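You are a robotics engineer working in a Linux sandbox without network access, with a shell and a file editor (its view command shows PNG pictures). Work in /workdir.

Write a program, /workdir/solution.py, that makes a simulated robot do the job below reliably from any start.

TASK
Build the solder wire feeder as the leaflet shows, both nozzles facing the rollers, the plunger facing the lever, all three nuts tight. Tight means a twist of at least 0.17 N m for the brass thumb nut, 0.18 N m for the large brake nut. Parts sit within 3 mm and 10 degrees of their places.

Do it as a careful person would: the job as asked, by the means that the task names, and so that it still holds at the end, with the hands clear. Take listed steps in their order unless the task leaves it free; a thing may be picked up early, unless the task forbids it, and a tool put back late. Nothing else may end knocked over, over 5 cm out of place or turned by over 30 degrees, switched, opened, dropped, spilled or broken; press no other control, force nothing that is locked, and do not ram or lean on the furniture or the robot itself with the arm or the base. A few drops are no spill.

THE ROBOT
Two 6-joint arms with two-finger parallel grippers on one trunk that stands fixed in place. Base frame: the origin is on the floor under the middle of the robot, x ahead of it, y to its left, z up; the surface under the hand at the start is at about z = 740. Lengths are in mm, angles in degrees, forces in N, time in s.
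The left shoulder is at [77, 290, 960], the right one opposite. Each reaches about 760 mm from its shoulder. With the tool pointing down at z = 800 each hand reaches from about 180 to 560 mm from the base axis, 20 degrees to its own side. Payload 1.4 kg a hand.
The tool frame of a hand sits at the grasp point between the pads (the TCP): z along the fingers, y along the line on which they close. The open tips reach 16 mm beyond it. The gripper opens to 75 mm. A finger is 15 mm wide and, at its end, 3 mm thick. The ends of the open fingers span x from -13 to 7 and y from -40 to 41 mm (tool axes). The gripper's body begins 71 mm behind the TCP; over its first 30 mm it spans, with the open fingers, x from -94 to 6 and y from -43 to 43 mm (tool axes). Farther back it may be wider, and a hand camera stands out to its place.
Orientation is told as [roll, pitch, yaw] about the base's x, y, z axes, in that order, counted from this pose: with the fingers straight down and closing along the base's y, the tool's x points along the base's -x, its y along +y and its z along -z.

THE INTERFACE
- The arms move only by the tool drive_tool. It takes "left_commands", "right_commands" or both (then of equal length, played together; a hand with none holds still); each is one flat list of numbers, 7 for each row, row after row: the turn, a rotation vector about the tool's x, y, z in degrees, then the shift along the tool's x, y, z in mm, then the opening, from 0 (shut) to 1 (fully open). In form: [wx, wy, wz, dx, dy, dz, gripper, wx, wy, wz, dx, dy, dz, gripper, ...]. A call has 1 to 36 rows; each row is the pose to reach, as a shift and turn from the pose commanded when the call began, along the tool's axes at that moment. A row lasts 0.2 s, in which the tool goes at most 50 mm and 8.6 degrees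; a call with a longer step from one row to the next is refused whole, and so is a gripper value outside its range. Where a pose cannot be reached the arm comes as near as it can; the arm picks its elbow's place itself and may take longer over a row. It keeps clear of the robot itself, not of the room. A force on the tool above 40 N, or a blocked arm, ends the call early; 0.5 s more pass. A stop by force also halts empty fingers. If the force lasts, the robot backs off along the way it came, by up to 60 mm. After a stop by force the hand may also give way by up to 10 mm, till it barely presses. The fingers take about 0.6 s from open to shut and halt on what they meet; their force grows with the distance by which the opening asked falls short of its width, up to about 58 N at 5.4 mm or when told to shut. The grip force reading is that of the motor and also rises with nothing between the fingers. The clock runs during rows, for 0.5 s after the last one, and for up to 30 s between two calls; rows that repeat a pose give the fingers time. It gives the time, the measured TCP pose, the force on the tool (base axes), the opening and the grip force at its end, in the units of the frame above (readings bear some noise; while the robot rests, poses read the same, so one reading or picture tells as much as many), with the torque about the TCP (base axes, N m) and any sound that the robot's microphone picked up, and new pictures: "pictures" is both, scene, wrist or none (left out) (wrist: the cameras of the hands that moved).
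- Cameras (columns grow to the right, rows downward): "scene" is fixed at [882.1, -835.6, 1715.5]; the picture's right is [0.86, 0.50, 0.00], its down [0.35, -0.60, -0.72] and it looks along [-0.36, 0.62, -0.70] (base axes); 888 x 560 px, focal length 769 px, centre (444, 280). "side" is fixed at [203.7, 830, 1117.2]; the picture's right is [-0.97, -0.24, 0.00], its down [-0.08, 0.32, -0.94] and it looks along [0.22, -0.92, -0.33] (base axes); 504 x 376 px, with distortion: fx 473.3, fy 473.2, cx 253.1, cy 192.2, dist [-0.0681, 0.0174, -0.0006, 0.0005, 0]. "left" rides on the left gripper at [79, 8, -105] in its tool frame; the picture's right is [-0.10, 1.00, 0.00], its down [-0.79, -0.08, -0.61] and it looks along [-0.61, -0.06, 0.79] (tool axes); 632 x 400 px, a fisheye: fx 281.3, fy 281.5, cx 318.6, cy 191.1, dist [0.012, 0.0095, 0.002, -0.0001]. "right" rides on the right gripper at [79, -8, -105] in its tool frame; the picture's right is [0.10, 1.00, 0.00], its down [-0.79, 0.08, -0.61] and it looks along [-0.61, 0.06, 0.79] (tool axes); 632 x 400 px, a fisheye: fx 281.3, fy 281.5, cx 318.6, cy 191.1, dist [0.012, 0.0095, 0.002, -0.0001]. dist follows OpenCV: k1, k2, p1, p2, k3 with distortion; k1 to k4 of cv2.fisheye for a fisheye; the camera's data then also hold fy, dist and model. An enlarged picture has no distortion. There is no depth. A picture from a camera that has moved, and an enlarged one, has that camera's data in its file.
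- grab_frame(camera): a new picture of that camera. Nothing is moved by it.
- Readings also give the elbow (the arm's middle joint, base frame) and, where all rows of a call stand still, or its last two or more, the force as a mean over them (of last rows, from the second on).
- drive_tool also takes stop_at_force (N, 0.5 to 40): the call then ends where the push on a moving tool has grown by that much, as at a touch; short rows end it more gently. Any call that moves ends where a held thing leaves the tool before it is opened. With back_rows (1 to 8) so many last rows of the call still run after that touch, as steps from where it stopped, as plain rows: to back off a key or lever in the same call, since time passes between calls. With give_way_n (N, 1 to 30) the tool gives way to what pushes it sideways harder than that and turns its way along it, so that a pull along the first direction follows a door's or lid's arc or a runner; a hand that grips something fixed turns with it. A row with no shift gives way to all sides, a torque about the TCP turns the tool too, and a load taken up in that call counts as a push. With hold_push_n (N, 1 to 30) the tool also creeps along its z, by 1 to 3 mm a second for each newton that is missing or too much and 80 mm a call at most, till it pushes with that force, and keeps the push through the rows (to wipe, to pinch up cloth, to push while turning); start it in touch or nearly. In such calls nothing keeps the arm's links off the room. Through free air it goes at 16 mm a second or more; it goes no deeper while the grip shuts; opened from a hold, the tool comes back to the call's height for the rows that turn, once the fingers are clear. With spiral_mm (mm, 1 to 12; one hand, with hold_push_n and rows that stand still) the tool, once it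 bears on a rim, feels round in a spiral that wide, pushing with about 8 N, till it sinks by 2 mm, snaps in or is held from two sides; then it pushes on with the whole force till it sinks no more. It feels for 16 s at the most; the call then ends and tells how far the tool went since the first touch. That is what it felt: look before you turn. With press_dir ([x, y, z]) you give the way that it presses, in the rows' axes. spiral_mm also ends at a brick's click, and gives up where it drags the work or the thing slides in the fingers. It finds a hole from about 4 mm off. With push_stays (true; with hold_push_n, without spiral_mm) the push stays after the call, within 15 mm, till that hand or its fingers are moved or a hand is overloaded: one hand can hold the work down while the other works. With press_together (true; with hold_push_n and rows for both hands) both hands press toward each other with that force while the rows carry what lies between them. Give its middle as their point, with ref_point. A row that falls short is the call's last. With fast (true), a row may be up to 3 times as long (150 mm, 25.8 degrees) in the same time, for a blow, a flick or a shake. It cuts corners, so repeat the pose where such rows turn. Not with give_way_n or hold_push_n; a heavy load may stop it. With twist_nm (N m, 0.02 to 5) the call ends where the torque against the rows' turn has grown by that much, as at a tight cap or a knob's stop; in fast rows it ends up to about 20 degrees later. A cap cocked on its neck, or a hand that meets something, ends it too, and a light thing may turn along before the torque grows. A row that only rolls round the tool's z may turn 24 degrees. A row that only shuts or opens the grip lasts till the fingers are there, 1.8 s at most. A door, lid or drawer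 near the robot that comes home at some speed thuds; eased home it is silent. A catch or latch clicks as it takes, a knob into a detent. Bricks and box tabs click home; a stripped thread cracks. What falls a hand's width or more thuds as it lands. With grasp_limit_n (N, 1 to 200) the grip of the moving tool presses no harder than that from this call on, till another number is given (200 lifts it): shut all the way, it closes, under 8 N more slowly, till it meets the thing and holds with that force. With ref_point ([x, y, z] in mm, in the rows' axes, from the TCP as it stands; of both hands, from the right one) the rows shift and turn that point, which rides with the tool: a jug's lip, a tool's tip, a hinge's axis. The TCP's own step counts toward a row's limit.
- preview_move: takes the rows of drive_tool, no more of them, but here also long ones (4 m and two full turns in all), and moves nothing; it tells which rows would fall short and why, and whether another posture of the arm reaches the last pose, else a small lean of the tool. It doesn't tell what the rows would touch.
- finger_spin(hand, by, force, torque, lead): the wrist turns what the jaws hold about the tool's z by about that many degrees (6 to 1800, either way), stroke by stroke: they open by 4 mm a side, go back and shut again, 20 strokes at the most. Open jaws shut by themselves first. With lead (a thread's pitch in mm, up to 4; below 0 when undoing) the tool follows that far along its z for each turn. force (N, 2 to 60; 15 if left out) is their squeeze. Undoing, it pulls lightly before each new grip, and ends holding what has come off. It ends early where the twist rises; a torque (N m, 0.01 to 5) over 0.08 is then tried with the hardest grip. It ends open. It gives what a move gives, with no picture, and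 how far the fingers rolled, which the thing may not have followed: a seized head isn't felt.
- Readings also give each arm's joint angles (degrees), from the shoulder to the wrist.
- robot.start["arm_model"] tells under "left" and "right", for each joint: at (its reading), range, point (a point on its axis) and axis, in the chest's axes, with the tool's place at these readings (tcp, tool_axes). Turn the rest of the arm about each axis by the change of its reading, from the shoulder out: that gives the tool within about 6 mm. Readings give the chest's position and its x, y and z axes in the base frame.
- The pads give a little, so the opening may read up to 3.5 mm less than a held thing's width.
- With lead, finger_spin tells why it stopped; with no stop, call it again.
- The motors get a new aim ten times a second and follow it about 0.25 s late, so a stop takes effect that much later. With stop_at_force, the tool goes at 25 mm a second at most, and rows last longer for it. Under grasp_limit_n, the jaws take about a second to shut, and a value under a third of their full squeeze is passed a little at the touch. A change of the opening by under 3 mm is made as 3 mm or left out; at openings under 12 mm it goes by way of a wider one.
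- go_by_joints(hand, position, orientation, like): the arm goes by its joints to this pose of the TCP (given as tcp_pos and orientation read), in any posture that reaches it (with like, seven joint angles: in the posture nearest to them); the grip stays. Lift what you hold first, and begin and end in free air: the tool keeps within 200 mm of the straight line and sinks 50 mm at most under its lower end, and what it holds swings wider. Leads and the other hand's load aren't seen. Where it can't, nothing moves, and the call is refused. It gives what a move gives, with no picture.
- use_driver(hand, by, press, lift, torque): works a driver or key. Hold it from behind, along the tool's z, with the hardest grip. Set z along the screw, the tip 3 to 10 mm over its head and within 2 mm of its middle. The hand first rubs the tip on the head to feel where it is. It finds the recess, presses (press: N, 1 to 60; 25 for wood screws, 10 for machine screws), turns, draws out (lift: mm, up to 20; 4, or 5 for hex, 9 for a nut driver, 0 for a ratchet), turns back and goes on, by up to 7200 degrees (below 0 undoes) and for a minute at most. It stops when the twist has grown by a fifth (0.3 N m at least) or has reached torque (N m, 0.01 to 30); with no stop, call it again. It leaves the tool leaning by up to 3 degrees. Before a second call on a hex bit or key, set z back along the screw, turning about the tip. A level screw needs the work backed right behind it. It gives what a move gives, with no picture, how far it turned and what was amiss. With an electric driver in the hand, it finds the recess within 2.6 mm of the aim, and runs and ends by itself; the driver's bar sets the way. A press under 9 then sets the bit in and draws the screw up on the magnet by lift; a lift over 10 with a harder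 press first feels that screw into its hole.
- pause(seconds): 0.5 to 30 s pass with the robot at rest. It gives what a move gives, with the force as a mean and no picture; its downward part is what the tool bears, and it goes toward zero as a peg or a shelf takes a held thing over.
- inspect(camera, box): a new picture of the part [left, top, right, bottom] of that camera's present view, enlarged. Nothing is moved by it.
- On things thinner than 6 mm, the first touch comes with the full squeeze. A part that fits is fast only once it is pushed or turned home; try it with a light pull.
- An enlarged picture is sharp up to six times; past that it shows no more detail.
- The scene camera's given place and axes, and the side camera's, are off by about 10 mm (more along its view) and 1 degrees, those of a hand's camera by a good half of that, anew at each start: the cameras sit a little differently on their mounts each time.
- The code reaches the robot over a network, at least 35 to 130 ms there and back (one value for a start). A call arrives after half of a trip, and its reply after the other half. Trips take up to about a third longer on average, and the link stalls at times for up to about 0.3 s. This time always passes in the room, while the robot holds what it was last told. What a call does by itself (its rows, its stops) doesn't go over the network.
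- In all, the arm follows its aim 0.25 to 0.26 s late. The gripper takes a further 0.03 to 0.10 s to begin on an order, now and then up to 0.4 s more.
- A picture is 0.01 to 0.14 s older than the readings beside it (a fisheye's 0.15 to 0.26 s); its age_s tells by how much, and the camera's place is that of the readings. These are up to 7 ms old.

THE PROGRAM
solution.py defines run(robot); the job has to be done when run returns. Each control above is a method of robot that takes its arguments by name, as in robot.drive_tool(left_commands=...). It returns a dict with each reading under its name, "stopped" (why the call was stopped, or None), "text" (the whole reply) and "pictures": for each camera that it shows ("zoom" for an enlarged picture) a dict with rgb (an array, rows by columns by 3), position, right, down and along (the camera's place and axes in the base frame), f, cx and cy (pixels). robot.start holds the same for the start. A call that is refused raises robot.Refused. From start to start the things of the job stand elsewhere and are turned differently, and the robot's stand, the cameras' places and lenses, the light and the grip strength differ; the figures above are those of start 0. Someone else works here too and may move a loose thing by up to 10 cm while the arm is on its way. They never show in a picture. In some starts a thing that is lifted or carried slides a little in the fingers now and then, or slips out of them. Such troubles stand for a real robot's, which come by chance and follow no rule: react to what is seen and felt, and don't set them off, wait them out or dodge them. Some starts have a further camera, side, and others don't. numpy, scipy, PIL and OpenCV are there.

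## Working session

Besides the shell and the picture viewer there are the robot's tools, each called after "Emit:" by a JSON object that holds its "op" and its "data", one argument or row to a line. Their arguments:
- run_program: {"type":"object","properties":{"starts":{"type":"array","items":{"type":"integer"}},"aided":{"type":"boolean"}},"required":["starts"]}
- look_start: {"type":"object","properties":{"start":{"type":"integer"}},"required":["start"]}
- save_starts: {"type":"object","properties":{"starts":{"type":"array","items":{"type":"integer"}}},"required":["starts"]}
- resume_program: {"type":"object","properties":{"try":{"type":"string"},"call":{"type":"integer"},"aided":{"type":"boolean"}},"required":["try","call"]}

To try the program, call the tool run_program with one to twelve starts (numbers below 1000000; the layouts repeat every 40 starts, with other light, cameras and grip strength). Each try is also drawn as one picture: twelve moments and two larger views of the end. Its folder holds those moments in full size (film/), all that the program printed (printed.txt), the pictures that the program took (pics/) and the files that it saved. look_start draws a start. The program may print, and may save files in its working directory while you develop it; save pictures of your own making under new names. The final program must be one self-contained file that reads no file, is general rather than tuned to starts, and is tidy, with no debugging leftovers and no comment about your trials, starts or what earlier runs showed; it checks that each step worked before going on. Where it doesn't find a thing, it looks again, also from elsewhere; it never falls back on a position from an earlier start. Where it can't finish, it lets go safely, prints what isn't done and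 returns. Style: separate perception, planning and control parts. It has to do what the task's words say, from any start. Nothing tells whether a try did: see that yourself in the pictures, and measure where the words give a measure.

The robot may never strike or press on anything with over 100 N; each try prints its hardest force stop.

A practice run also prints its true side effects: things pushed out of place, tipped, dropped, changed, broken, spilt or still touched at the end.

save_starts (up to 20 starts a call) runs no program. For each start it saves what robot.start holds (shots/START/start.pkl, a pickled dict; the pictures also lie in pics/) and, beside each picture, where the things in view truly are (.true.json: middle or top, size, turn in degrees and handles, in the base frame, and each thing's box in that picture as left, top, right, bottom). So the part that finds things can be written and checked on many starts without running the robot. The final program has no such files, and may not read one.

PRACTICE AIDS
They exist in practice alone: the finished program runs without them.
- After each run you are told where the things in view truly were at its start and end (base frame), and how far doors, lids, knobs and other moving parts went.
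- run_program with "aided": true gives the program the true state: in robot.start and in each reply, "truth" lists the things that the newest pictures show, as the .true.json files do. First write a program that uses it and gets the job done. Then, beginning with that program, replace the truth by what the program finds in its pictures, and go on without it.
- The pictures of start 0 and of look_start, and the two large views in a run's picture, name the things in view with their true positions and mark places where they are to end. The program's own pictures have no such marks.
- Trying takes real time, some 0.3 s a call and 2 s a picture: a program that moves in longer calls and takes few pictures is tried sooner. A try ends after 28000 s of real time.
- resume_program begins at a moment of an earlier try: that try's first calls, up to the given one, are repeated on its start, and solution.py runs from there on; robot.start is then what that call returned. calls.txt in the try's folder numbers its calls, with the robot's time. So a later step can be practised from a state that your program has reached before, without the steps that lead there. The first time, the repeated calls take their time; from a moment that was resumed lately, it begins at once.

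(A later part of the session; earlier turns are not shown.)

Emit:
{"op": "run_program", "data": {
  "starts": [401,402,407,408,416,421,423,426,430,435,438,439]
}}

```text
start 401: the program ran to its end; ended at 1300 s after 377 calls; force stops 0; side effects: none; picture: runs/037_start401/film.png
truly, at the start (base frame, mm): feeder housing middle [343.0, 85.0, 787.0], turned 169.0 degrees; drive roller middle [410.0, -190.0, 751.0], turned -60.0 degrees; pinch lever middle [528.0, -162.0, 756.0], turned -60.0 degrees; pinch roller middle [440.0, -242.0, 751.0], turned -60.0 degrees; spring block middle [584.0, -263.0, 754.0], turned -60.0 degrees; wire guide middle [468.0, -163.0, 755.0], turned 30.0 degrees; wire guide middle [502.0, -223.0, 755.0], turned 30.0 degrees; spacer sleeve middle [470.0, -294.0, 757.0], turned -60.0 degrees; spacer sleeve middle [493.0, -333.0, 757.0], turned -60.0 degrees; amber roller cover middle [595.0, 35.0, 754.0], turned -113.0 degrees; brake disc middle [499.0, 365.0, 748.0], turned -96.0 degrees; small solder spool middle [605.0, 423.0, 760.0], turned -96.0 degrees; pressure collar middle [491.0, 295.0, 749.0], turned -96.0 degrees; brass thumb nut middle [597.0, 340.0, 751.0], turned 84.0 degrees; brass thumb nut middle [590.0, 280.0, 751.0], turned 84.0 degrees; large brake nut middle [506.0, 435.0, 751.0], turned 84.0 degrees
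truly, at the end (base frame, mm): feeder housing middle [343.0, 85.0, 787.0], turned 169.0 degrees; drive roller middle [307.0, 107.0, 789.0], turned -11.0 degrees; pinch lever middle [301.0, 78.0, 786.0], turned -11.0 degrees; pinch roller middle [301.0, 77.0, 789.0], turned 3.0 degrees; spring block middle [335.0, 54.0, 784.0], turned 169.0 degrees; wire guide middle [275.0, 97.0, 785.0], turned -11.0 degrees; wire guide middle [332.0, 87.0, 785.0], turned 170.0 degrees; spacer sleeve middle [370.0, 98.0, 787.0], turned -9.0 degrees; spacer sleeve middle [235.0, 87.0, 787.0], turned 11.0 degrees; amber roller cover middle [590.0, 33.0, 754.0], turned -87.0 degrees; brake disc middle [499.0, 365.0, 748.0], turned -96.0 degrees; small solder spool middle [605.0, 423.0, 760.0], turned -96.0 degrees; pressure collar middle [491.0, 295.0, 749.0], turned -96.0 degrees; brass thumb nut middle [597.0, 340.0, 751.0], turned 84.0 degrees; brass thumb nut middle [590.0, 280.0, 751.0], turned 84.0 degrees; large brake nut middle [506.0, 435.0, 751.0], turned 84.0 degrees
Stopped: too many setbacks.
Not fitted: cover, brass nut, brass nut, brake disc, spool, pressure collar, brake nut.

start 402: the program crashed; ended at 1385 s after 681 calls; force stops 0; side effects: wf knob is still touched; picture: runs/037_start402/film.png
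truly, at the start (base frame, mm): feeder housing middle [506.0, -28.0, 787.0], turned 67.0 degrees; drive roller middle [424.0, -256.0, 751.0], turned -107.0 degrees; pinch lever middle [525.0, -323.0, 756.0], turned -107.0 degrees; pinch roller middle [407.0, -313.0, 751.0], turned -107.0 degrees; spring block middle [488.0, -433.0, 754.0], turned -107.0 degrees; wire guide middle [483.0, -279.0, 755.0], turned -17.0 degrees; wire guide middle [462.0, -346.0, 755.0], turned -17.0 degrees; spacer sleeve middle [389.0, -370.0, 757.0], turned -107.0 degrees; spacer sleeve middle [376.0, -413.0, 757.0], turned -107.0 degrees; amber roller cover middle [671.0, -69.0, 754.0], turned -85.0 degrees; brake disc middle [517.0, 322.0, 748.0], turned -92.0 degrees; small solder spool middle [620.0, 386.0, 760.0], turned -92.0 degrees; pressure collar middle [514.0, 252.0, 749.0], turned -92.0 degrees; brass thumb nut middle [616.0, 303.0, 751.0], turned 88.0 degrees; brass thumb nut middle [614.0, 243.0, 751.0], turned 88.0 degrees; large brake nut middle [520.0, 392.0, 751.0], turned 88.0 degrees
truly, at the end (base frame, mm): feeder housing middle [506.0, -28.0, 787.0], turned 67.0 degrees; drive roller middle [535.0, 3.0, 789.0], turned -113.0 degrees; pinch lever middle [509.0, 15.0, 786.0], turned -113.0 degrees; pinch roller middle [509.0, 15.0, 789.0], turned -112.0 degrees; spring block middle [477.0, -14.0, 784.0], turned 67.0 degrees; wire guide middle [533.0, 35.0, 785.0], turned -113.0 degrees; wire guide middle [510.0, -18.0, 785.0], turned 67.0 degrees; spacer sleeve middle [531.0, 77.0, 787.0], turned -76.0 degrees; spacer sleeve middle [513.0, -57.0, 787.0], turned -61.0 degrees; amber roller cover middle [523.0, 10.0, 803.0], turned -113.0 degrees; brake disc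 middle [453.0, -101.0, 778.0], turned -138.0 degrees; small solder spool middle [454.0, -101.0, 799.0], turned -146.0 degrees; pressure collar middle [453.0, -101.0, 820.0], turned -126.0 degrees; brass thumb nut middle [531.0, 77.0, 813.0], turned 29.0 degrees; brass thumb nut middle [513.0, -57.0, 813.0], turned 21.0 degrees; large brake nut middle [453.0, -101.0, 840.0], turned -9.0 degrees
                                  ~~~~~~^^^^^^^^^^^^^^^^^
  File "solution.py", line 1844, in start_thread
    beside, above = self.misplacement(leg, step)
                    ~~~~~~~~~~~~~~~~~^^^^^^^^^^^
  File "solution.py", line 1807, in misplacement
    seat = self.sight_seat(leg, step)
  File "solution.py", line 1795, in sight_seat
    housing = self.sight_housing(arm)
  File "solution.py", line 1786, in sight_housing
    housing = self.world.sight_housing(arm)
  File "solution.py", line 920, in sight_housing
    picture, noise = picture or arm.look(apply(guess, housing.shape.points), 22), self._noise(housing, guess)
                                ~~~~~~~~^^^^^^^^^^^^^^^^^^^^^^^^^^^^^^^^^^^^^^^^
  File "solution.py", line 1512, in look
    return Picture(self._call(self.robot.inspect, camera=self.name, box=box)["pictures"]["zoom"])
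                   ~~~~~~~~~~^^^^^^^^^^^^^^^^^^^^^^^^^^^^^^^^^^^^^^^^^^^^^^^
  File "solution.py", line 1451, in _call
    return control(**arguments)
  File "solution.py", line 2069, in call
    raise RuntimeError('dev abort')
RuntimeError: dev abort

During handling of the above exception, another exception occurred:

Traceback (most recent call last):
  File "solution.py", line 2173, in run
    (experiment if 'experiment' in globals() else _run)(_Robot(robot))
    ~~~~~~~~~~~~~~~~~~~~~~~~~~~~~~~~~~~~~~~~~~~~~~~~~~~^^^^^^^^^^^^^^^
  File "solution.py", line 2035, in run
    fitter.persist(fitter.withdraw, 4)
    ~~~~~~~~~~~~~~^^^^^^^^^^^^^^^^^^^^
  File "solution.py", line 2006, in persist
    self.recover()
    ~~~~~~~~~~~~^^
  File "solution.py", line 1997, in recover
    self.let_go(arm)
    ~~~~~~~~~~~^^^^^
  File "solution.py", line 1768, in let_go
    arm.set_jaws(arm.opening + room, 2)
    ~~~~~~~~~~~~^^^^^^^^^^^^^^^^^^^^^^^
  File "solution.py", line 1564, in set_jaws
    self._read(self._drive([self.aim] * rows, **options))
               ~~~~~~~~~~~^^^^^^^^^^^^^^^^^^^^^^^^^^^^^^
  File "solution.py", line 1558, in _drive
    reply = self._call(self.robot.drive_tool, **{f"{self.name}_commands": rows.ravel().tolist()}, **stops)
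  File "solution.py", line 1451, in _call
    return control(**arguments)
  File "solution.py", line 2069, in call
    raise RuntimeError('dev abort')
RuntimeError: dev abort

start 407: the program crashed; ended at 1503 s after 730 calls; force stops 0; side effects: none; picture: runs/037_start407/film.png
truly, at the start (base frame, mm): feeder housing middle [494.0, 27.0, 787.0], turned 24.0 degrees; drive roller middle [487.0, -216.0, 751.0], turned -53.0 degrees; pinch lever middle [601.0, -174.0, 756.0], turned -53.0 degrees; pinch roller middle [523.0, -263.0, 751.0], turned -53.0 degrees; spring block middle [668.0, -267.0, 754.0], turned -53.0 degrees; wire guide middle [541.0, -182.0, 755.0], turned 37.0 degrees; wire guide middle [583.0, -238.0, 755.0], turned 37.0 degrees; spacer sleeve middle [559.0, -311.0, 757.0], turned -53.0 degrees; spacer sleeve middle [586.0, -347.0, 757.0], turned -53.0 degrees; amber roller cover middle [689.0, 94.0, 754.0], turned -100.0 degrees; brake disc middle [474.0, 341.0, 748.0], turned -64.0 degrees; small solder spool middle [533.0, 446.0, 760.0], turned -64.0 degrees; pressure collar middle [504.0, 278.0, 749.0], turned -64.0 degrees; brass thumb nut middle [570.0, 372.0, 751.0], turned 116.0 degrees; brass thumb nut middle [596.0, 318.0, 751.0], turned 116.0 degrees; large brake nut middle [443.0, 404.0, 751.0], turned 116.0 degrees
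truly, at the end (base frame, mm): feeder housing middle [494.0, 27.0, 787.0], turned 24.0 degrees; drive roller middle [537.0, 30.0, 789.0], turned -66.0 degrees; pinch lever middle [525.0, 57.0, 786.0], turned 24.0 degrees; pinch roller middle [524.0, 57.0, 789.0], turned -19.0 degrees; spring block middle [483.0, 58.0, 784.0], turned 24.0 degrees; wire guide middle [504.0, 31.0, 785.0], turned 23.0 degrees; wire guide middle [557.0, 55.0, 785.0], turned -155.0 degrees; spacer sleeve middle [583.0, 87.0, 787.0], turned -26.0 degrees; spacer sleeve middle [480.0, 1.0, 787.0], turned -17.0 degrees; amber roller cover middle [533.0, 44.0, 803.0], turned 24.0 degrees; brake disc middle [406.0, 10.0, 778.0], turned -110.0 degrees; small solder spool middle [406.0, 10.0, 799.0], turned -120.0 degrees; pressure collar middle [406.0, 10.0, 820.0], turned -102.0 degrees; brass thumb nut middle [584.0, 87.0, 813.0], turned 59.0 degrees; brass thumb nut middle [480.0, 1.0, 813.0], turned 53.0 degrees; large brake nut middle [406.0, 9.0, 839.0], turned 90.0 degrees
008, in persist
    done, self.interrupted = action(), False
                             ~~~~~~^^
  File "solution.py", line 2017, in <lambda>
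    self.persist(lambda: self.advance(thing, step), 20)
                         ~~~~~~~~~~~~^^^^^^^^^^^^^
  File "solution.py", line 1984, in advance
    self.fasten(thing, step)
    ~~~~~~~~~~~^^^^^^^^^^^^^
  File "solution.py", line 1973, in fasten
    self.screw_down(stroke, thing, step)
    ~~~~~~~~~~~~~~~^^^^^^^^^^^^^^^^^^^^^
  File "solution.py", line 1931, in screw_down
    arm.set_jaws(0, grasp_limit_n=LIGHT_GRIP)
    ~~~~~~~~~~~~^^^^^^^^^^^^^^^^^^^^^^^^^^^^^
  File "solution.py", line 1564, in set_jaws
    self._read(self._drive([self.aim] * rows, **options))
               ~~~~~~~~~~~^^^^^^^^^^^^^^^^^^^^^^^^^^^^^^
  File "solution.py", line 1558, in _drive
    reply = self._call(self.robot.drive_tool, **{f"{self.name}_commands": rows.ravel().tolist()}, **stops)
  File "solution.py", line 1451, in _call
    return control(**arguments)
  File "solution.py", line 2069, in call
    raise RuntimeError('dev abort')
RuntimeError: dev abort

During handling of the above exception, another exception occurred:

Traceback (most recent call last):
  File "solution.py", line 2173, in run
    (experiment if 'experiment' in globals() else _run)(_Robot(robot))
    ~~~~~~~~~~~~~~~~~~~~~~~~~~~~~~~~~~~~~~~~~~~~~~~~~~~^^^^^^^^^^^^^^^
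  File "solution.py", line 2035, in run
    fitter.persist(fitter.withdraw, 4)
    ~~~~~~~~~~~~~~^^^^^^^^^^^^^^^^^^^^
  File "solution.py", line 2006, in persist
    self.recover()
    ~~~~~~~~~~~~^^
  File "solution.py", line 1997, in recover
    self.let_go(arm)
    ~~~~~~~~~~~^^^^^
  File "solution.py", line 1768, in let_go
    arm.set_jaws(arm.opening + room, 2)
    ~~~~~~~~~~~~^^^^^^^^^^^^^^^^^^^^^^^
  File "solution.py", line 1564, in set_jaws
    self._read(self._drive([self.aim] * rows, **options))
               ~~~~~~~~~~~^^^^^^^^^^^^^^^^^^^^^^^^^^^^^^
  File "solution.py", line 1558, in _drive
    reply = self._call(self.robot.drive_tool, **{f"{self.name}_commands": rows.ravel().tolist()}, **stops)
  File "solution.py", line 1451, in _call
    return control(**arguments)
  File "solution.py", line 2069, in call
    raise RuntimeError('dev abort')
RuntimeError: dev abort

start 408: the program ran to its end; ended at 1403 s after 738 calls; force stops 0; side effects: none; picture: runs/037_start408/film.png
truly, at the start (base frame, mm): feeder housing middle [410.0, -8.0, 787.0], turned -30.0 degrees; drive roller middle [530.0, -212.0, 751.0], turned -74.0 degrees; pinch lever middle [651.0, -214.0, 756.0], turned -74.0 degrees; pinch roller middle [546.0, -270.0, 751.0], turned -74.0 degrees; spring block middle [680.0, -325.0, 754.0], turned -74.0 degrees; wire guide middle [592.0, -199.0, 755.0], turned 16.0 degrees; wire guide middle [611.0, -267.0, 755.0], turned 16.0 degrees; spacer sleeve middle [562.0, -327.0, 757.0], turned -74.0 degrees; spacer sleeve middle [575.0, -371.0, 757.0], turned -74.0 degrees; amber roller cover middle [660.0, -4.0, 754.0], turned -102.0 degrees; brake disc middle [434.0, 362.0, 748.0], turned -124.0 degrees; small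 solder spool middle [555.0, 362.0, 760.0], turned -124.0 degrees; pressure collar middle [395.0, 304.0, 749.0], turned -124.0 degrees; brass thumb nut middle [509.0, 294.0, 751.0], turned 56.0 degrees; brass thumb nut middle [476.0, 244.0, 751.0], turned 56.0 degrees; large brake nut middle [473.0, 420.0, 751.0], turned 56.0 degrees
truly, at the end (base frame, mm): feeder housing middle [410.0, -8.0, 787.0], turned -30.0 degrees; drive roller middle [437.0, -40.0, 789.0], turned -30.0 degrees; pinch lever middle [451.0, -16.0, 786.0], turned -30.0 degrees; pinch roller middle [451.0, -16.0, 789.0], turned -36.0 degrees; spring block middle [428.0, 20.0, 784.0], turned -30.0 degrees; wire guide middle [469.0, -42.0, 785.0], turned 150.0 degrees; wire guide middle [419.0, -13.0, 785.0], turned -31.0 degrees; spacer sleeve middle [510.0, -46.0, 787.0], turned -45.0 degrees; spacer sleeve middle [380.0, -11.0, 787.0], turned -28.0 degrees; amber roller cover middle [445.0, -29.0, 803.0], turned 150.0 degrees; brake disc middle [344.0, 55.0, 778.0], turned -172.0 degrees; small solder spool middle [344.0, 55.0, 799.0], turned -175.0 degrees; pressure collar middle [344.0, 55.0, 820.0], turned -165.0 degrees; brass thumb nut middle [380.0, -11.0, 813.0], turned -16.0 degrees; brass thumb nut middle [510.0, -46.0, 813.0], turned -6.0 degrees; large brake nut middle [344.0, 54.0, 832.0], turned -29.0 degrees
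The feeder is built and its three nuts are tight.

start 416: the program ran to its end; ended at 1285 s after 720 calls; force stops 0; side effects: none; picture: runs/037_start416/film.png
truly, at the start (base frame, mm): feeder housing middle [447.0, -33.0, 787.0], turned 147.0 degrees; drive roller middle [535.0, -221.0, 751.0], turned -114.0 degrees; pinch lever middle [627.0, -300.0, 756.0], turned -114.0 degrees; pinch roller middle [511.0, -276.0, 751.0], turned -114.0 degrees; spring block middle [578.0, -404.0, 754.0], turned -114.0 degrees; wire guide middle [591.0, -251.0, 755.0], turned -24.0 degrees; wire guide middle [562.0, -315.0, 755.0], turned -24.0 degrees; spacer sleeve middle [487.0, -331.0, 757.0], turned -114.0 degrees; spacer sleeve middle [468.0, -372.0, 757.0], turned -114.0 degrees; amber roller cover middle [663.0, -12.0, 754.0], turned -83.0 degrees; brake disc middle [444.0, 230.0, 748.0], turned -80.0 degrees; small solder spool middle [530.0, 315.0, 760.0], turned -80.0 degrees; pressure collar middle [456.0, 161.0, 749.0], turned -80.0 degrees; brass thumb nut middle [545.0, 233.0, 751.0], turned 100.0 degrees; brass thumb nut middle [556.0, 174.0, 751.0], turned 100.0 degrees; large brake nut middle [431.0, 298.0, 751.0], turned 100.0 degrees
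truly, at the end (base frame, mm): feeder housing middle [448.0, -32.0, 787.0], turned 148.0 degrees; drive roller middle [422.0, 2.0, 789.0], turned -122.0 degrees; pinch lever middle [406.0, -22.0, 786.0], turned -32.0 degrees; pinch roller middle [406.0, -22.0, 789.0], turned -68.0 degrees; spring block middle [428.0, -58.0, 784.0], turned 147.0 degrees; wire guide middle [438.0, -26.0, 785.0], turned 148.0 degrees; wire guide middle [390.0, 5.0, 785.0], turned -33.0 degrees; spacer sleeve middle [349.0, 10.0, 787.0], turned -57.0 degrees; spacer sleeve middle [477.0, -30.0, 787.0], turned -77.0 degrees; amber roller cover middle [414.0, -11.0, 803.0], turned -33.0 degrees; brake disc middle [511.0, -96.0, 778.0], turned -72.0 degrees; small solder spool middle [511.0, -96.0, 799.0], turned -121.0 degrees; pressure collar middle [511.0, -96.0, 820.0], turned -103.0 degrees; brass thumb nut middle [348.0, 9.0, 813.0], turned 29.0 degrees; brass thumb nut middle [477.0, -30.0, 813.0], turned 48.0 degrees; large brake nut middle [511.0, -96.0, 832.0], turned 33.0 degrees
The feeder is built and its three nuts are tight.

start 421: the program crashed; ended at 1366 s after 684 calls; force stops 0; side effects: wf knob is still touched; picture: runs/037_start421/film.png
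truly, at the start (base frame, mm): feeder housing middle [460.0, 55.0, 787.0], turned 163.0 degrees; drive roller middle [366.0, -223.0, 751.0], turned -56.0 degrees; pinch lever middle [482.0, -187.0, 756.0], turned -56.0 degrees; pinch roller middle [400.0, -272.0, 751.0], turned -56.0 degrees; spring block middle [544.0, -283.0, 754.0], turned -56.0 degrees; wire guide middle [421.0, -191.0, 755.0], turned 34.0 degrees; wire guide middle [460.0, -249.0, 755.0], turned 34.0 degrees; spacer sleeve middle [433.0, -322.0, 757.0], turned -56.0 degrees; spacer sleeve middle [459.0, -359.0, 757.0], turned -56.0 degrees; amber roller cover middle [675.0, 95.0, 754.0], turned -88.0 degrees; brake disc middle [438.0, 322.0, 748.0], turned -69.0 degrees; small solder spool middle [507.0, 421.0, 760.0], turned -69.0 degrees; pressure collar middle [463.0, 256.0, 749.0], turned -69.0 degrees; brass thumb nut middle [537.0, 343.0, 751.0], turned 111.0 degrees; brass thumb nut middle [558.0, 287.0, 751.0], turned 111.0 degrees; large brake nut middle [413.0, 387.0, 751.0], turned 111.0 degrees
truly, at the end (base frame, mm): feeder housing middle [460.0, 55.0, 787.0], turned 163.0 degrees; drive roller middle [427.0, 81.0, 789.0], turned -17.0 degrees; pinch lever middle [418.0, 52.0, 786.0], turned -17.0 degrees; pinch roller middle [418.0, 53.0, 789.0], turned -2.0 degrees; spring block middle [449.0, 24.0, 784.0], turned 163.0 degrees; wire guide middle [450.0, 58.0, 785.0], turned 163.0 degrees; wire guide middle [395.0, 75.0, 785.0], turned -17.0 degrees; spacer sleeve middle [489.0, 65.0, 787.0], turned -11.0 degrees; spacer sleeve middle [353.0, 69.0, 787.0], turned -2.0 degrees; amber roller cover middle [422.0, 67.0, 803.0], turned -17.0 degrees; brake disc middle [538.0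, 10.0, 778.0], turned -77.0 degrees; small solder spool middle [539.0, 9.0, 799.0], turned -116.0 degrees; pressure collar middle [539.0, 10.0, 820.0], turned -96.0 degrees; brass thumb nut middle [354.0, 69.0, 813.0], turned 37.0 degrees; brass thumb nut middle [489.0, 65.0, 813.0], turned 51.0 degrees; large brake nut middle [539.0, 10.0, 834.0], turned 135.0 degrees
                   ~~~~~~~~~~~~^^^^^^^^^^^^^
  File "solution.py", line 1984, in advance
    self.fasten(thing, step)
    ~~~~~~~~~~~^^^^^^^^^^^^^
  File "solution.py", line 1973, in fasten
    self.screw_down(stroke, thing, step)
    ~~~~~~~~~~~~~~~^^^^^^^^^^^^^^^^^^^^^
  File "solution.py", line 1932, in screw_down
    snug = self.turn(arm, pose, tool, 0, stroke.span, 21, free=False, rest=0, twist_nm=SNUG)
  File "solution.py", line 1901, in turn
    return arm.follow(arm.joints_for(pose @ rot_z(-angles) @ tool), fast=pace > 8, **options)
           ~~~~~~~~~~^^^^^^^^^^^^^^^^^^^^^^^^^^^^^^^^^^^^^^^^^^^^^^^^^^^^^^^^^^^^^^^^^^^^^^^^
  File "solution.py", line 1533, in follow
    reply = self._drive(line[1:] + [aims[-1]] * rest * (first + 32 >= len(aims)), **options)
  File "solution.py", line 1558, in _drive
    reply = self._call(self.robot.drive_tool, **{f"{self.name}_commands": rows.ravel().tolist()}, **stops)
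  File "solution.py", line 1451, in _call
    return control(**arguments)
  File "solution.py", line 2069, in call
    raise RuntimeError('dev abort')
RuntimeError: dev abort

During handling of the above exception, another exception occurred:

Traceback (most recent call last):
  File "solution.py", line 2173, in run
    (experiment if 'experiment' in globals() else _run)(_Robot(robot))
    ~~~~~~~~~~~~~~~~~~~~~~~~~~~~~~~~~~~~~~~~~~~~~~~~~~~^^^^^^^^^^^^^^^
  File "solution.py", line 2035, in run
    fitter.persist(fitter.withdraw, 4)
    ~~~~~~~~~~~~~~^^^^^^^^^^^^^^^^^^^^
  File "solution.py", line 2006, in persist
    self.recover()
    ~~~~~~~~~~~~^^
  File "solution.py", line 1997, in recover
    self.let_go(arm)
    ~~~~~~~~~~~^^^^^
  File "solution.py", line 1768, in let_go
    arm.set_jaws(arm.opening + room, 2)
    ~~~~~~~~~~~~^^^^^^^^^^^^^^^^^^^^^^^
  File "solution.py", line 1564, in set_jaws
    self._read(self._drive([self.aim] * rows, **options))
               ~~~~~~~~~~~^^^^^^^^^^^^^^^^^^^^^^^^^^^^^^
  File "solution.py", line 1558, in _drive
    reply = self._call(self.robot.drive_tool, **{f"{self.name}_commands": rows.ravel().tolist()}, **stops)
  File "solution.py", line 1451, in _call
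    return control(**arguments)
  File "solution.py", line 2069, in call
    raise RuntimeError('dev abort')
RuntimeError: dev abort

start 423: the program crashed; ended at 1466 s after 708 calls; force stops 0; side effects: none; picture: runs/037_start423/film.png
truly, at the start (base frame, mm): feeder housing middle [441.0, -126.0, 787.0], turned 51.0 degrees; drive roller middle [445.0, -366.0, 751.0], turned -87.0 degrees; pinch lever middle [563.0, -395.0, 756.0], turned -87.0 degrees; pinch roller middle [448.0, -426.0, 751.0], turned -87.0 degrees; spring block middle [566.0, -510.0, 754.0], turned -87.0 degrees; wire guide middle [508.0, -368.0, 755.0], turned 3.0 degrees; wire guide middle [512.0, -437.0, 755.0], turned 3.0 degrees; spacer sleeve middle [451.0, -486.0, 757.0], turned -87.0 degrees; spacer sleeve middle [454.0, -531.0, 757.0], turned -87.0 degrees; amber roller cover middle [638.0, -103.0, 754.0], turned -85.0 degrees; brake disc middle [543.0, 231.0, 748.0], turned -112.0 degrees; small solder spool middle [661.0, 257.0, 760.0], turned -112.0 degrees; pressure collar middle [516.0, 167.0, 749.0], turned -112.0 degrees; brass thumb nut middle [630.0, 180.0, 751.0], turned 68.0 degrees; brass thumb nut middle [607.0, 124.0, 751.0], turned 68.0 degrees; large brake nut middle [569.0, 296.0, 751.0], turned 68.0 degrees
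truly, at the end (base frame, mm): feeder housing middle [441.0, -126.0, 787.0], turned 51.0 degrees; drive roller middle [477.0, -104.0, 789.0], turned -39.0 degrees; pinch lever middle [455.0, -85.0, 786.0], turned -129.0 degrees; pinch roller middle [455.0, -85.0, 789.0], turned -105.0 degrees; spring block middle [417.0, -104.0, 784.0], turned 51.0 degrees; wire guide middle [484.0, -72.0, 785.0], turned -129.0 degrees; wire guide middle [448.0, -117.0, 785.0], turned 51.0 degrees; spacer sleeve middle [440.0, -155.0, 787.0], turned -55.0 degrees; spacer sleeve middle [493.0, -32.0, 787.0], turned -24.0 degrees; amber roller cover middle [468.0, -94.0, 803.0], turned -129.0 degrees; brake disc middle [370.0, -182.0, 778.0], turned -162.0 degrees; small solder spool middle [371.0, -182.0, 799.0], turned -162.0 degrees; pressure collar middle [371.0, -182.0, 820.0], turned -152.0 degrees; brass thumb nut middle [440.0, -156.0, 813.0], turned -1.0 degrees; brass thumb nut middle [493.0, -32.0, 813.0], turned 15.0 degrees; large brake nut middle [370.0, -182.0, 834.0], turned 13.0 degrees
008, in persist
    done, self.interrupted = action(), False
                             ~~~~~~^^
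  File "solution.py", line 2017, in <lambda>
    self.persist(lambda: self.advance(thing, step), 20)
                         ~~~~~~~~~~~~^^^^^^^^^^^^^
  File "solution.py", line 1984, in advance
    self.fasten(thing, step)
    ~~~~~~~~~~~^^^^^^^^^^^^^
  File "solution.py", line 1973, in fasten
    self.screw_down(stroke, thing, step)
    ~~~~~~~~~~~~~~~^^^^^^^^^^^^^^^^^^^^^
  File "solution.py", line 1931, in screw_down
    arm.set_jaws(0, grasp_limit_n=LIGHT_GRIP)
    ~~~~~~~~~~~~^^^^^^^^^^^^^^^^^^^^^^^^^^^^^
  File "solution.py", line 1564, in set_jaws
    self._read(self._drive([self.aim] * rows, **options))
               ~~~~~~~~~~~^^^^^^^^^^^^^^^^^^^^^^^^^^^^^^
  File "solution.py", line 1558, in _drive
    reply = self._call(self.robot.drive_tool, **{f"{self.name}_commands": rows.ravel().tolist()}, **stops)
  File "solution.py", line 1451, in _call
    return control(**arguments)
  File "solution.py", line 2069, in call
    raise RuntimeError('dev abort')
RuntimeError: dev abort

During handling of the above exception, another exception occurred:

Traceback (most recent call last):
  File "solution.py", line 2173, in run
    (experiment if 'experiment' in globals() else _run)(_Robot(robot))
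    ~~~~~~~~~~~~~~~~~~~~~~~~~~~~~~~~~~~~~~~~~~~~~~~~~~~^^^^^^^^^^^^^^^
  File "solution.py", line 2035, in run
    fitter.persist(fitter.withdraw, 4)
    ~~~~~~~~~~~~~~^^^^^^^^^^^^^^^^^^^^
  File "solution.py", line 2006, in persist
    self.recover()
    ~~~~~~~~~~~~^^
  File "solution.py", line 1997, in recover
    self.let_go(arm)
    ~~~~~~~~~~~^^^^^
  File "solution.py", line 1768, in let_go
    arm.set_jaws(arm.opening + room, 2)
    ~~~~~~~~~~~~^^^^^^^^^^^^^^^^^^^^^^^
  File "solution.py", line 1564, in set_jaws
    self._read(self._drive([self.aim] * rows, **options))
               ~~~~~~~~~~~^^^^^^^^^^^^^^^^^^^^^^^^^^^^^^
  File "solution.py", line 1558, in _drive
    reply = self._call(self.robot.drive_tool, **{f"{self.name}_commands": rows.ravel().tolist()}, **stops)
  File "solution.py", line 1451, in _call
    return control(**arguments)
  File "solution.py", line 2069, in call
    raise RuntimeError('dev abort')
RuntimeError: dev abort

start 426: the program ran to its end; ended at 1321 s after 720 calls; force stops 0; side effects: none; picture: runs/037_start426/film.png
truly, at the start (base frame, mm): feeder housing middle [396.0, -3.0, 787.0], turned 4.0 degrees; drive roller middle [525.0, -224.0, 751.0], turned -122.0 degrees; pinch lever middle [604.0, -316.0, 756.0], turned -122.0 degrees; pinch roller middle [493.0, -275.0, 751.0], turned -122.0 degrees; spring block middle [541.0, -412.0, 754.0], turned -122.0 degrees; wire guide middle [575.0, -262.0, 755.0], turned -32.0 degrees; wire guide middle [538.0, -321.0, 755.0], turned -32.0 degrees; spacer sleeve middle [461.0, -326.0, 757.0], turned -122.0 degrees; spacer sleeve middle [437.0, -364.0, 757.0], turned -122.0 degrees; amber roller cover middle [622.0, -24.0, 754.0], turned -82.0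 degrees; brake disc middle [378.0, 252.0, 748.0], turned -97.0 degrees; small solder spool middle [485.0, 308.0, 760.0], turned -97.0 degrees; pressure collar middle [369.0, 183.0, 749.0], turned -97.0 degrees; brass thumb nut middle [475.0, 225.0, 751.0], turned 83.0 degrees; brass thumb nut middle [468.0, 166.0, 751.0], turned 83.0 degrees; large brake nut middle [386.0, 322.0, 751.0], turned 83.0 degrees
truly, at the end (base frame, mm): feeder housing middle [396.0, -3.0, 787.0], turned 4.0 degrees; drive roller middle [438.0, -15.0, 789.0], turned -85.0 degrees; pinch lever middle [435.0, 14.0, 786.0], turned 4.0 degrees; pinch roller middle [435.0, 14.0, 789.0], turned -45.0 degrees; spring block middle [396.0, 29.0, 784.0], turned 5.0 degrees; wire guide middle [408.0, -2.0, 785.0], turned 4.0 degrees; wire guide middle [465.0, 2.0, 785.0], turned -176.0 degrees; spacer sleeve middle [374.0, -24.0, 787.0], turned -87.0 degrees; spacer sleeve middle [501.0, 23.0, 787.0], turned -75.0 degrees; amber roller cover middle [438.0, -1.0, 803.0], turned 4.0 degrees; brake disc middle [308.0, 9.0, 778.0], turned -132.0 degrees; small solder spool middle [307.0, 9.0, 799.0], turned -142.0 degrees; pressure collar middle [307.0, 10.0, 820.0], turned -122.0 degrees; brass thumb nut middle [374.0, -23.0, 813.0], turned 21.0 degrees; brass thumb nut middle [501.0, 22.0, 813.0], turned 35.0 degrees; large brake nut middle [307.0, 10.0, 832.0], turned 4.0 degrees
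The feeder is built and its three nuts are tight.

start 430: the program ran to its end; ended at 1088 s after 679 calls; force stops 0; side effects: none; picture: runs/037_start430/film.png
truly, at the start (base frame, mm): feeder housing middle [372.0, -64.0, 787.0], turned -72.0 degrees; drive roller middle [364.0, -262.0, 751.0], turned -90.0 degrees; pinch lever middle [480.0, -297.0, 756.0], turned -90.0 degrees; pinch roller middle [364.0, -322.0, 751.0], turned -90.0 degrees; spring block middle [478.0, -412.0, 754.0], turned -90.0 degrees; wire guide middle [427.0, -267.0, 755.0], turned 0.0 degrees; wire guide middle [427.0, -337.0, 755.0], turned 0.0 degrees; spacer sleeve middle [364.0, -382.0, 757.0], turned -90.0 degrees; spacer sleeve middle [365.0, -427.0, 757.0], turned -90.0 degrees; amber roller cover middle [513.0, -103.0, 754.0], turned -86.0 degrees; brake disc middle [455.0, 271.0, 748.0], turned -102.0 degrees; small solder spool middle [567.0, 318.0, 760.0], turned -102.0 degrees; pressure collar middle [441.0, 203.0, 749.0], turned -102.0 degrees; brass thumb nut middle [550.0, 236.0, 751.0], turned 78.0 degrees; brass thumb nut middle [538.0, 178.0, 751.0], turned 78.0 degrees; large brake nut middle [469.0, 340.0, 751.0], turned 78.0 degrees
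truly, at the end (base frame, mm): feeder housing middle [371.0, -64.0, 787.0], turned -73.0 degrees; drive roller middle [369.0, -107.0, 789.0], turned -73.0 degrees; pinch lever middle [396.0, -98.0, 786.0], turned -73.0 degrees; pinch roller middle [396.0, -98.0, 789.0], turned -64.0 degrees; spring block middle [403.0, -57.0, 784.0], turned -73.0 degrees; wire guide middle [392.0, -130.0, 785.0], turned 107.0 degrees; wire guide middle [374.0, -75.0, 785.0], turned -73.0 degrees; spacer sleeve middle [420.0, -161.0, 787.0], turned -61.0 degrees; spacer sleeve middle [347.0, -47.0, 787.0], turned -34.0 degrees; amber roller cover middle [382.0, -103.0, 803.0], turned -73.0 degrees; brake disc middle [364.0, 26.0, 778.0], turned -145.0 degrees; small solder spool middle [365.0, 25.0, 799.0], turned -143.0 degrees; pressure collar middle [364.0, 26.0, 820.0], turned -125.0 degrees; brass thumb nut middle [347.0, -47.0, 813.0], turned 5.0 degrees; brass thumb nut middle [419.0, -160.0, 813.0], turned 17.0 degrees; large brake nut middle [364.0, 26.0, 832.0], turned 1.0 degrees
The feeder is built and its three nuts are tight.

start 435: the program ran to its end; ended at 1393 s after 718 calls; force stops 0; side effects: none; picture: runs/037_start435/film.png
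truly, at the start (base frame, mm): feeder housing middle [429.0, -128.0, 787.0], turned 26.0 degrees; drive roller middle [477.0, -305.0, 751.0], turned -101.0 degrees; pinch lever middle [583.0, -362.0, 756.0], turned -101.0 degrees; pinch roller middle [465.0, -364.0, 751.0], turned -101.0 degrees; spring block middle [559.0, -474.0, 754.0], turned -101.0 degrees; wire guide middle [537.0, -322.0, 755.0], turned -11.0 degrees; wire guide middle [524.0, -391.0, 755.0], turned -11.0 degrees; spacer sleeve middle [453.0, -422.0, 757.0], turned -101.0 degrees; spacer sleeve middle [444.0, -467.0, 757.0], turned -101.0 degrees; amber roller cover middle [620.0, -154.0, 754.0], turned -95.0 degrees; brake disc middle [362.0, 179.0, 748.0], turned -79.0 degrees; small solder spool middle [448.0, 265.0, 760.0], turned -79.0 degrees; pressure collar middle [375.0, 111.0, 749.0], turned -79.0 degrees; brass thumb nut middle [463.0, 183.0, 751.0], turned 101.0 degrees; brass thumb nut middle [474.0, 124.0, 751.0], turned 101.0 degrees; large brake nut middle [349.0, 248.0, 751.0], turned 101.0 degrees
truly, at the end (base frame, mm): feeder housing middle [429.0, -128.0, 787.0], turned 26.0 degrees; drive roller middle [471.0, -123.0, 789.0], turned -63.0 degrees; pinch lever middle [459.0, -97.0, 786.0], turned -154.0 degrees; pinch roller middle [458.0, -97.0, 789.0], turned 5.0 degrees; spring block middle [417.0, -98.0, 784.0], turned 27.0 degrees; wire guide middle [490.0, -97.0, 785.0], turned -153.0 degrees; wire guide middle [439.0, -123.0, 785.0], turned 26.0 degrees; spacer sleeve middle [416.0, -154.0, 787.0], turned -67.0 degrees; spacer sleeve middle [516.0, -65.0, 787.0], turned -47.0 degrees; amber roller cover middle [467.0, -109.0, 803.0], turned -154.0 degrees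; brake disc middle [342.0, -149.0, 778.0], turned -114.0 degrees; small solder spool middle [341.0, -148.0, 799.0], turned -124.0 degrees; pressure collar middle [341.0, -148.0, 820.0], turned -104.0 degrees; brass thumb nut middle [516.0, -65.0, 813.0], turned 60.0 degrees; brass thumb nut middle [415.0, -154.0, 813.0], turned 38.0 degrees; large brake nut middle [341.0, -149.0, 832.0], turned 31.0 degrees
The feeder is built and its three nuts are tight.

start 438: the program ran to its end; ended at 1440 s after 758 calls; force stops 0; side effects: none; picture: runs/037_start438/film.png
truly, at the start (base frame, mm): feeder housing middle [438.0, -154.0, 787.0], turned -132.0 degrees; drive roller middle [387.0, -415.0, 751.0], turned -63.0 degrees; pinch lever middle [506.0, -393.0, 756.0], turned -63.0 degrees; pinch roller middle [414.0, -468.0, 751.0], turned -63.0 degrees; spring block middle [557.0, -496.0, 754.0], turned -63.0 degrees; wire guide middle [445.0, -390.0, 755.0], turned 27.0 degrees; wire guide middle [477.0, -453.0, 755.0], turned 27.0 degrees; spacer sleeve middle [442.0, -522.0, 757.0], turned -63.0 degrees; spacer sleeve middle [463.0, -561.0, 757.0], turned -63.0 degrees; amber roller cover middle [650.0, -98.0, 754.0], turned -79.0 degrees; brake disc middle [380.0, 174.0, 748.0], turned -105.0 degrees; small solder spool middle [494.0, 214.0, 760.0], turned -105.0 degrees; pressure collar middle [362.0, 106.0, 749.0], turned -105.0 degrees; brass thumb nut middle [473.0, 134.0, 751.0], turned 75.0 degrees; brass thumb nut middle [458.0, 76.0, 751.0], turned 75.0 degrees; large brake nut middle [398.0, 242.0, 751.0], turned 75.0 degrees
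truly, at the end (base frame, mm): feeder housing middle [437.0, -154.0, 787.0], turned -132.0 degrees; drive roller middle [399.0, -174.0, 789.0], turned -42.0 degrees; pinch lever middle [421.0, -193.0, 786.0], turned -132.0 degrees; pinch roller middle [421.0, -193.0, 789.0], turned -51.0 degrees; spring block middle [460.0, -177.0, 784.0], turned -132.0 degrees; wire guide middle [429.0, -162.0, 785.0], turned -132.0 degrees; wire guide middle [391.0, -205.0, 785.0], turned 48.0 degrees; spacer sleeve middle [380.0, -244.0, 787.0], turned -21.0 degrees; spacer sleeve middle [439.0, -123.0, 787.0], turned -12.0 degrees; amber roller cover middle [410.0, -184.0, 803.0], turned -131.0 degrees; brake disc middle [511.0, -101.0, 778.0], turned -156.0 degrees; small solder spool middle [510.0, -102.0, 799.0], turned -137.0 degrees; pressure collar middle [510.0, -101.0, 820.0], turned -137.0 degrees; brass thumb nut middle [440.0, -124.0, 813.0], turned 15.0 degrees; brass thumb nut middle [380.0, -245.0, 813.0], turned 17.0 degrees; large brake nut middle [511.0, -101.0, 832.0], turned 17.0 degrees
Setback: the brass nut is not where it was.
The feeder is built and its three nuts are tight.

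start 439: the program ran to its end; ended at 1362 s after 773 calls; force stops 0; side effects: none; picture: runs/037_start439/film.png
truly, at the start (base frame, mm): feeder housing middle [414.0, -94.0, 787.0], turned 1.0 degrees; drive roller middle [483.0, -312.0, 751.0], turned -92.0 degrees; pinch lever middle [598.0, -350.0, 756.0], turned -92.0 degrees; pinch roller middle [481.0, -372.0, 751.0], turned -92.0 degrees; spring block middle [592.0, -465.0, 754.0], turned -92.0 degrees; wire guide middle [546.0, -319.0, 755.0], turned -2.0 degrees; wire guide middle [544.0, -389.0, 755.0], turned -2.0 degrees; spacer sleeve middle [479.0, -432.0, 757.0], turned -92.0 degrees; spacer sleeve middle [478.0, -477.0, 757.0], turned -92.0 degrees; amber roller cover middle [606.0, -46.0, 754.0], turned -80.0 degrees; brake disc middle [372.0, 239.0, 748.0], turned -80.0 degrees; small solder spool middle [458.0, 324.0, 760.0], turned -80.0 degrees; pressure collar middle [385.0, 170.0, 749.0], turned -80.0 degrees; brass thumb nut middle [473.0, 242.0, 751.0], turned 100.0 degrees; brass thumb nut middle [484.0, 183.0, 751.0], turned 100.0 degrees; large brake nut middle [360.0, 308.0, 751.0], turned 100.0 degrees
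truly, at the end (base frame, mm): feeder housing middle [415.0, -91.0, 787.0], turned 1.0 degrees; drive roller middle [455.0, -104.0, 789.0], turned -89.0 degrees; pinch lever middle [454.0, -75.0, 786.0], turned 1.0 degrees; pinch roller middle [454.0, -76.0, 789.0], turned -9.0 degrees; spring block middle [416.0, -59.0, 784.0], turned 1.0 degrees; wire guide middle [426.0, -91.0, 785.0], turned 1.0 degrees; wire guide middle [484.0, -89.0, 785.0], turned -179.0 degrees; spacer sleeve middle [392.0, -109.0, 787.0], turned -40.0 degrees; spacer sleeve middle [520.0, -70.0, 787.0], turned -51.0 degrees; amber roller cover middle [456.0, -91.0, 803.0], turned 1.0 degrees; brake disc middle [327.0, -73.0, 778.0], turned -121.0 degrees; small solder spool middle [326.0, -73.0, 799.0], turned -148.0 degrees; pressure collar middle [327.0, -73.0, 820.0], turned -120.0 degrees; brass thumb nut middle [391.0, -109.0, 813.0], turned 31.0 degrees; brass thumb nut middle [520.0, -70.0, 813.0], turned 48.0 degrees; large brake nut middle [326.0, -73.0, 832.0], turned 14.0 degrees
The feeder is built and its three nuts are tight.
```

```bash
cd /workdir; ls runs | tail -14 | tr '\n' ' '; grep -n "4500" -B3 -A3 dev/hook.py; for s in 402 407 421 423; do echo $s; grep -c PRINT runs/037_start$s/log.txt; grep "step 14" runs/037_start$s/log.txt | cut -c1-150; done; grep -n "step 8" runs/037_start401/log.txt; awk '/step 8/{f=1} f' runs/037_start401/log.txt | grep -v " fit " | cut -c1-170 | head -70
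```

```text
035_start382 035_start394 037_start401 037_start402 037_start407 037_start408 037_start416 037_start421 037_start423 037_start426 037_start430 037_start435 037_start438 037_start439 3-# ---------------------------------------------------------------- dev hook
4-import time as _time, pickle as _pickle, os as _os, traceback as _tb
5-np.set_printoptions(suppress=True, linewidth=220, precision=2)
6:_LIMIT = 4500
7-_S = dict(calls=0, t=0.0, n=0, t0=_time.time(), log=None)
8-
9-
402
1
[663 1355s 4417r] ===== step 14 brake nut checkpoint 663
407
0
[695 1444s 4344r] ===== step 14 brake nut checkpoint 695
421
0
[584 1044s 3039r] ===== step 14 brake nut checkpoint 584
423
1
[640 1317s 4003r] ===== step 14 brake nut checkpoint 640
324:[276 446s 1287r] ===== step 8 cover checkpoint 276
[276 446s 1287r] ===== step 8 cover checkpoint 276
[276 446s 1397r] leg right w56 tilt38 tip[-20.   0.   4.] final=False cost6.05 to[250. -60. 740.] q[ 27.  69.  47.  28.  65. -30.]->[ 38.  17. 150. -18.  60. -42.] right 
[278 484s 1447r]     fit#151 sight COVER s=0.64 n=260
[278 484s 1447r]     fit#152 sight COVER s=0.96 n=407
[278 484s 1586r] leg right w56 tilt38 tip[0. 0. 4.] final=False cost5.91 to[250. -60. 740.] q[ 28.  70.  46.  27.  67. -27.]->[ 41.  19. 148. -19.  61. -38.] left 5.62
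[283 532s 1647r]     fit#153 sight COVER s=0.80 n=384
[283 532s 1647r]     fit#154 sight COVER s=0.98 n=507
[283 532s 1691r] leg right w56 tilt38 tip[-20.   0.   4.] final=False cost6.03 to[250. -60. 740.] q[ 26.  69.  48.  27.  65. -30.]->[ 38.  17. 150. -18.  60. -42.] right 
[288 581s 1749r]     fit#155 sight COVER s=0.62 n=232
[288 581s 1749r]     fit#156 sight COVER s=0.96 n=379
[288 581s 1781r] leg right w56 tilt38 tip[0. 0. 4.] final=False cost5.90 to[250. -60. 740.] q[ 28.  70.  47.  27.  67. -27.]->[ 41.  19. 148. -19.  61. -38.] left 5.86
[293 629s 1856r]     fit#157 sight COVER s=0.81 n=389
[293 629s 1856r]     fit#158 sight COVER s=0.99 n=514
[293 629s 1874r] leg right w56 tilt38 tip[-20.   0.   4.] final=False cost6.02 to[250. -60. 740.] q[ 26.  68.  49.  27.  65. -30.]->[ 38.  17. 150. -18.  60. -42.] right 
[298 666s 1993r]     fit#159 sight COVER s=0.63 n=255
[298 666s 1993r]     fit#160 sight COVER s=0.96 n=404
[298 666s 2017r] leg right w56 tilt38 tip[0. 0. 4.] final=False cost5.90 to[250. -60. 740.] q[ 28.  70.  46.  27.  67. -27.]->[ 41.  19. 148. -19.  61. -38.] left 5.60
[303 709s 2067r]     fit#161 sight COVER s=0.47 n=272
[303 709s 2067r]     fit#162 sight COVER s=0.96 n=536
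[303 709s 2085r] leg right w56 tilt38 tip[-20.   0.   4.] final=False cost6.03 to[250. -60. 740.] q[ 27.  68.  48.  27.  65. -30.]->[ 38.  17. 150. -18.  60. -42.] right 
[308 746s 2136r]     fit#163 sight COVER s=0.64 n=254
[308 746s 2136r]     fit#164 sight COVER s=0.97 n=403
[308 746s 2160r] leg right w56 tilt38 tip[0. 0. 4.] final=False cost5.91 to[250. -60. 740.] q[ 28.  70.  46.  27.  67. -27.]->[ 41.  19. 148. -19.  61. -38.] left 5.64
[313 788s 2216r]     fit#165 sight COVER s=0.81 n=392
[313 788s 2216r]     fit#166 sight COVER s=0.98 n=515
[313 788s 2233r] leg right w56 tilt38 tip[-20.   0.   4.] final=False cost6.02 to[250. -60. 740.] q[ 26.  68.  49.  27.  65. -30.]->[ 38.  17. 150. -18.  60. -42.] right 
[318 823s 2270r]     fit#167 sight COVER s=0.64 n=256
[318 823s 2270r]     fit#168 sight COVER s=0.97 n=402
[318 823s 2293r] leg right w56 tilt38 tip[0. 0. 4.] final=False cost5.90 to[250. -60. 740.] q[ 28.  70.  47.  27.  67. -28.]->[ 41.  19. 148. -19.  61. -38.] left 5.63
[323 866s 2346r]     fit#169 sight COVER s=0.53 n=311
[323 866s 2346r]     fit#170 sight COVER s=0.96 n=542
[323 866s 2363r] leg right w56 tilt38 tip[-20.   0.   4.] final=False cost6.03 to[250. -60. 740.] q[ 27.  68.  49.  27.  65. -30.]->[ 38.  17. 150. -18.  60. -42.] right 
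[328 902s 2405r]     fit#171 sight COVER s=0.60 n=242
[328 902s 2406r]     fit#172 sight COVER s=0.96 n=403
[328 902s 2453r] leg right w56 tilt38 tip[0. 0. 4.] final=False cost5.91 to[250. -60. 740.] q[ 28.  70.  46.  27.  67. -27.]->[ 41.  19. 148. -19.  61. -38.] left 5.68
[333 950s 2513r]     fit#173 sight COVER s=0.62 n=325
[333 950s 2513r]     fit#174 sight COVER s=0.98 n=506
[333 950s 2549r] leg right w56 tilt38 tip[-20.   0.   4.] final=False cost6.02 to[250. -60. 740.] q[ 27.  68.  49.  27.  65. -30.]->[ 38.  17. 150. -18.  60. -42.] right 
[338 998s 2597r]     fit#175 sight COVER s=0.35 n=141
[338 998s 2597r]     fit#176 sight COVER s=0.97 n=387
[338 998s 2653r] leg right w56 tilt38 tip[0. 0. 4.] final=False cost5.89 to[250. -60. 740.] q[ 28.  70.  47.  26.  67. -28.]->[ 41.  19. 148. -19.  61. -38.] left 5.60
[343 1048s 2699r]     fit#177 sight COVER s=0.54 n=317
[343 1048s 2700r]     fit#178 sight COVER s=0.96 n=538
[343 1048s 2717r] leg right w56 tilt38 tip[-20.   0.   4.] final=False cost6.03 to[250. -60. 740.] q[ 27.  68.  48.  27.  65. -30.]->[ 38.  17. 150. -18.  60. -42.] right
[348 1085s 2763r]     fit#179 sight COVER s=0.60 n=242
[348 1085s 2763r]     fit#180 sight COVER s=0.97 n=404
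[348 1085s 2788r] leg right w56 tilt38 tip[0. 0. 4.] final=False cost5.91 to[250. -60. 740.] q[ 28.  70.  46.  27.  67. -27.]->[ 41.  19. 148. -19.  61. -38.] left 5.66
[353 1129s 2857r]     fit#181 sight COVER s=0.62 n=327
[353 1129s 2857r]     fit#182 sight COVER s=0.98 n=507
[353 1129s 2875r] leg right w56 tilt38 tip[-20.   0.   4.] final=False cost6.03 to[250. -60. 740.] q[ 26.  68.  49.  27.  65. -30.]->[ 38.  17. 150. -18.  60. -42.] right
[358 1165s 2940r]     fit#183 sight COVER s=0.65 n=259
[358 1165s 2940r]     fit#184 sight COVER s=0.95 n=396
[358 1165s 2965r] leg right w56 tilt38 tip[0. 0. 4.] final=False cost5.91 to[250. -60. 740.] q[ 28.  70.  46.  27.  67. -27.]->[ 41.  19. 148. -19.  61. -38.] left 5.90
[363 1208s 3038r]     fit#185 sight COVER s=0.81 n=395
[363 1208s 3038r]     fit#186 sight COVER s=0.99 n=518
[363 1208s 3061r] leg right w56 tilt38 tip[-20.   0.   4.] final=False cost6.01 to[250. -60. 740.] q[ 27.  68.  49.  27.  66. -29.]->[ 38.  17. 150. -18.  60. -42.] left 
[365 1238s 3109r]     fit#187 sight COVER s=0.97 n=560
[367 1242s 3117r] hook [-1.21  1.44 -0.9  -0.12 -0.23  0.1 ]
[368 1247s 3130r] hook end [ 0.   -0.04 -0.8 ]
[370 1250s 3140r]     fit#188 sight COVER s=0.90 n=424
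[370 1250s 3140r] pulled [ 3.17 10.12  2.01  0.    0.    6.74]
[370 1250s 3160r] leg left w56 tilt15 tip[-68.   0.  -4.] final=True cost5.48 to[289.  89. 802.] q[ 23.  70.  44.  51.  86. -61.]->[ 54.  16. 126.  37. 104.  45.] right 5
[375 1290s 3228r]     fit#189 sight COVER s=0.96 n=378
[377 1300s 3245r] PRINT Stopped: too many setbacks.
[377 1300s 3245r] PRINT Not fitted: cover, brass nut, brass nut, brake disc, spool, pressure collar, brake nut.
[377 1300s 3245r] END
```

```bash
cd /workdir; for d in runs/037_start*; do echo -n "$d "; grep calibrate $d/log.txt | sed -E 's/.*calibrate (l|r)[a-z]* ([0-9.inf]+).*/\1\2/' | tr '\n' ' '; echo; done
```

```text
runs/037_start401 l2.44 l1.74 r7.07 r4.47 
runs/037_start402 l4.44 l2.77 r2.42 r2.16 
runs/037_start407 l4.14 l1.61 r2.36 r2.03 
runs/037_start408 l2.98 l1.34 r2.89 r3.48 
runs/037_start416 l7.02 l2.01 r1.81 r3.54 
runs/037_start421 l1.44 l1.68 r4.25 r3.24 
runs/037_start423 l4.27 l2.73 r3.77 r3.07 
runs/037_start426 l1.54 l3.35 r2.05 r2.08 
runs/037_start430 l2.32 l2.29 r2.08 r1.89 
runs/037_start435 l3.51 l3.29 r2.40 r1.33 
runs/037_start438 l2.84 l2.46 r2.03 r2.46 
runs/037_start439 l5.08 l2.10 r3.13 r2.97 
```

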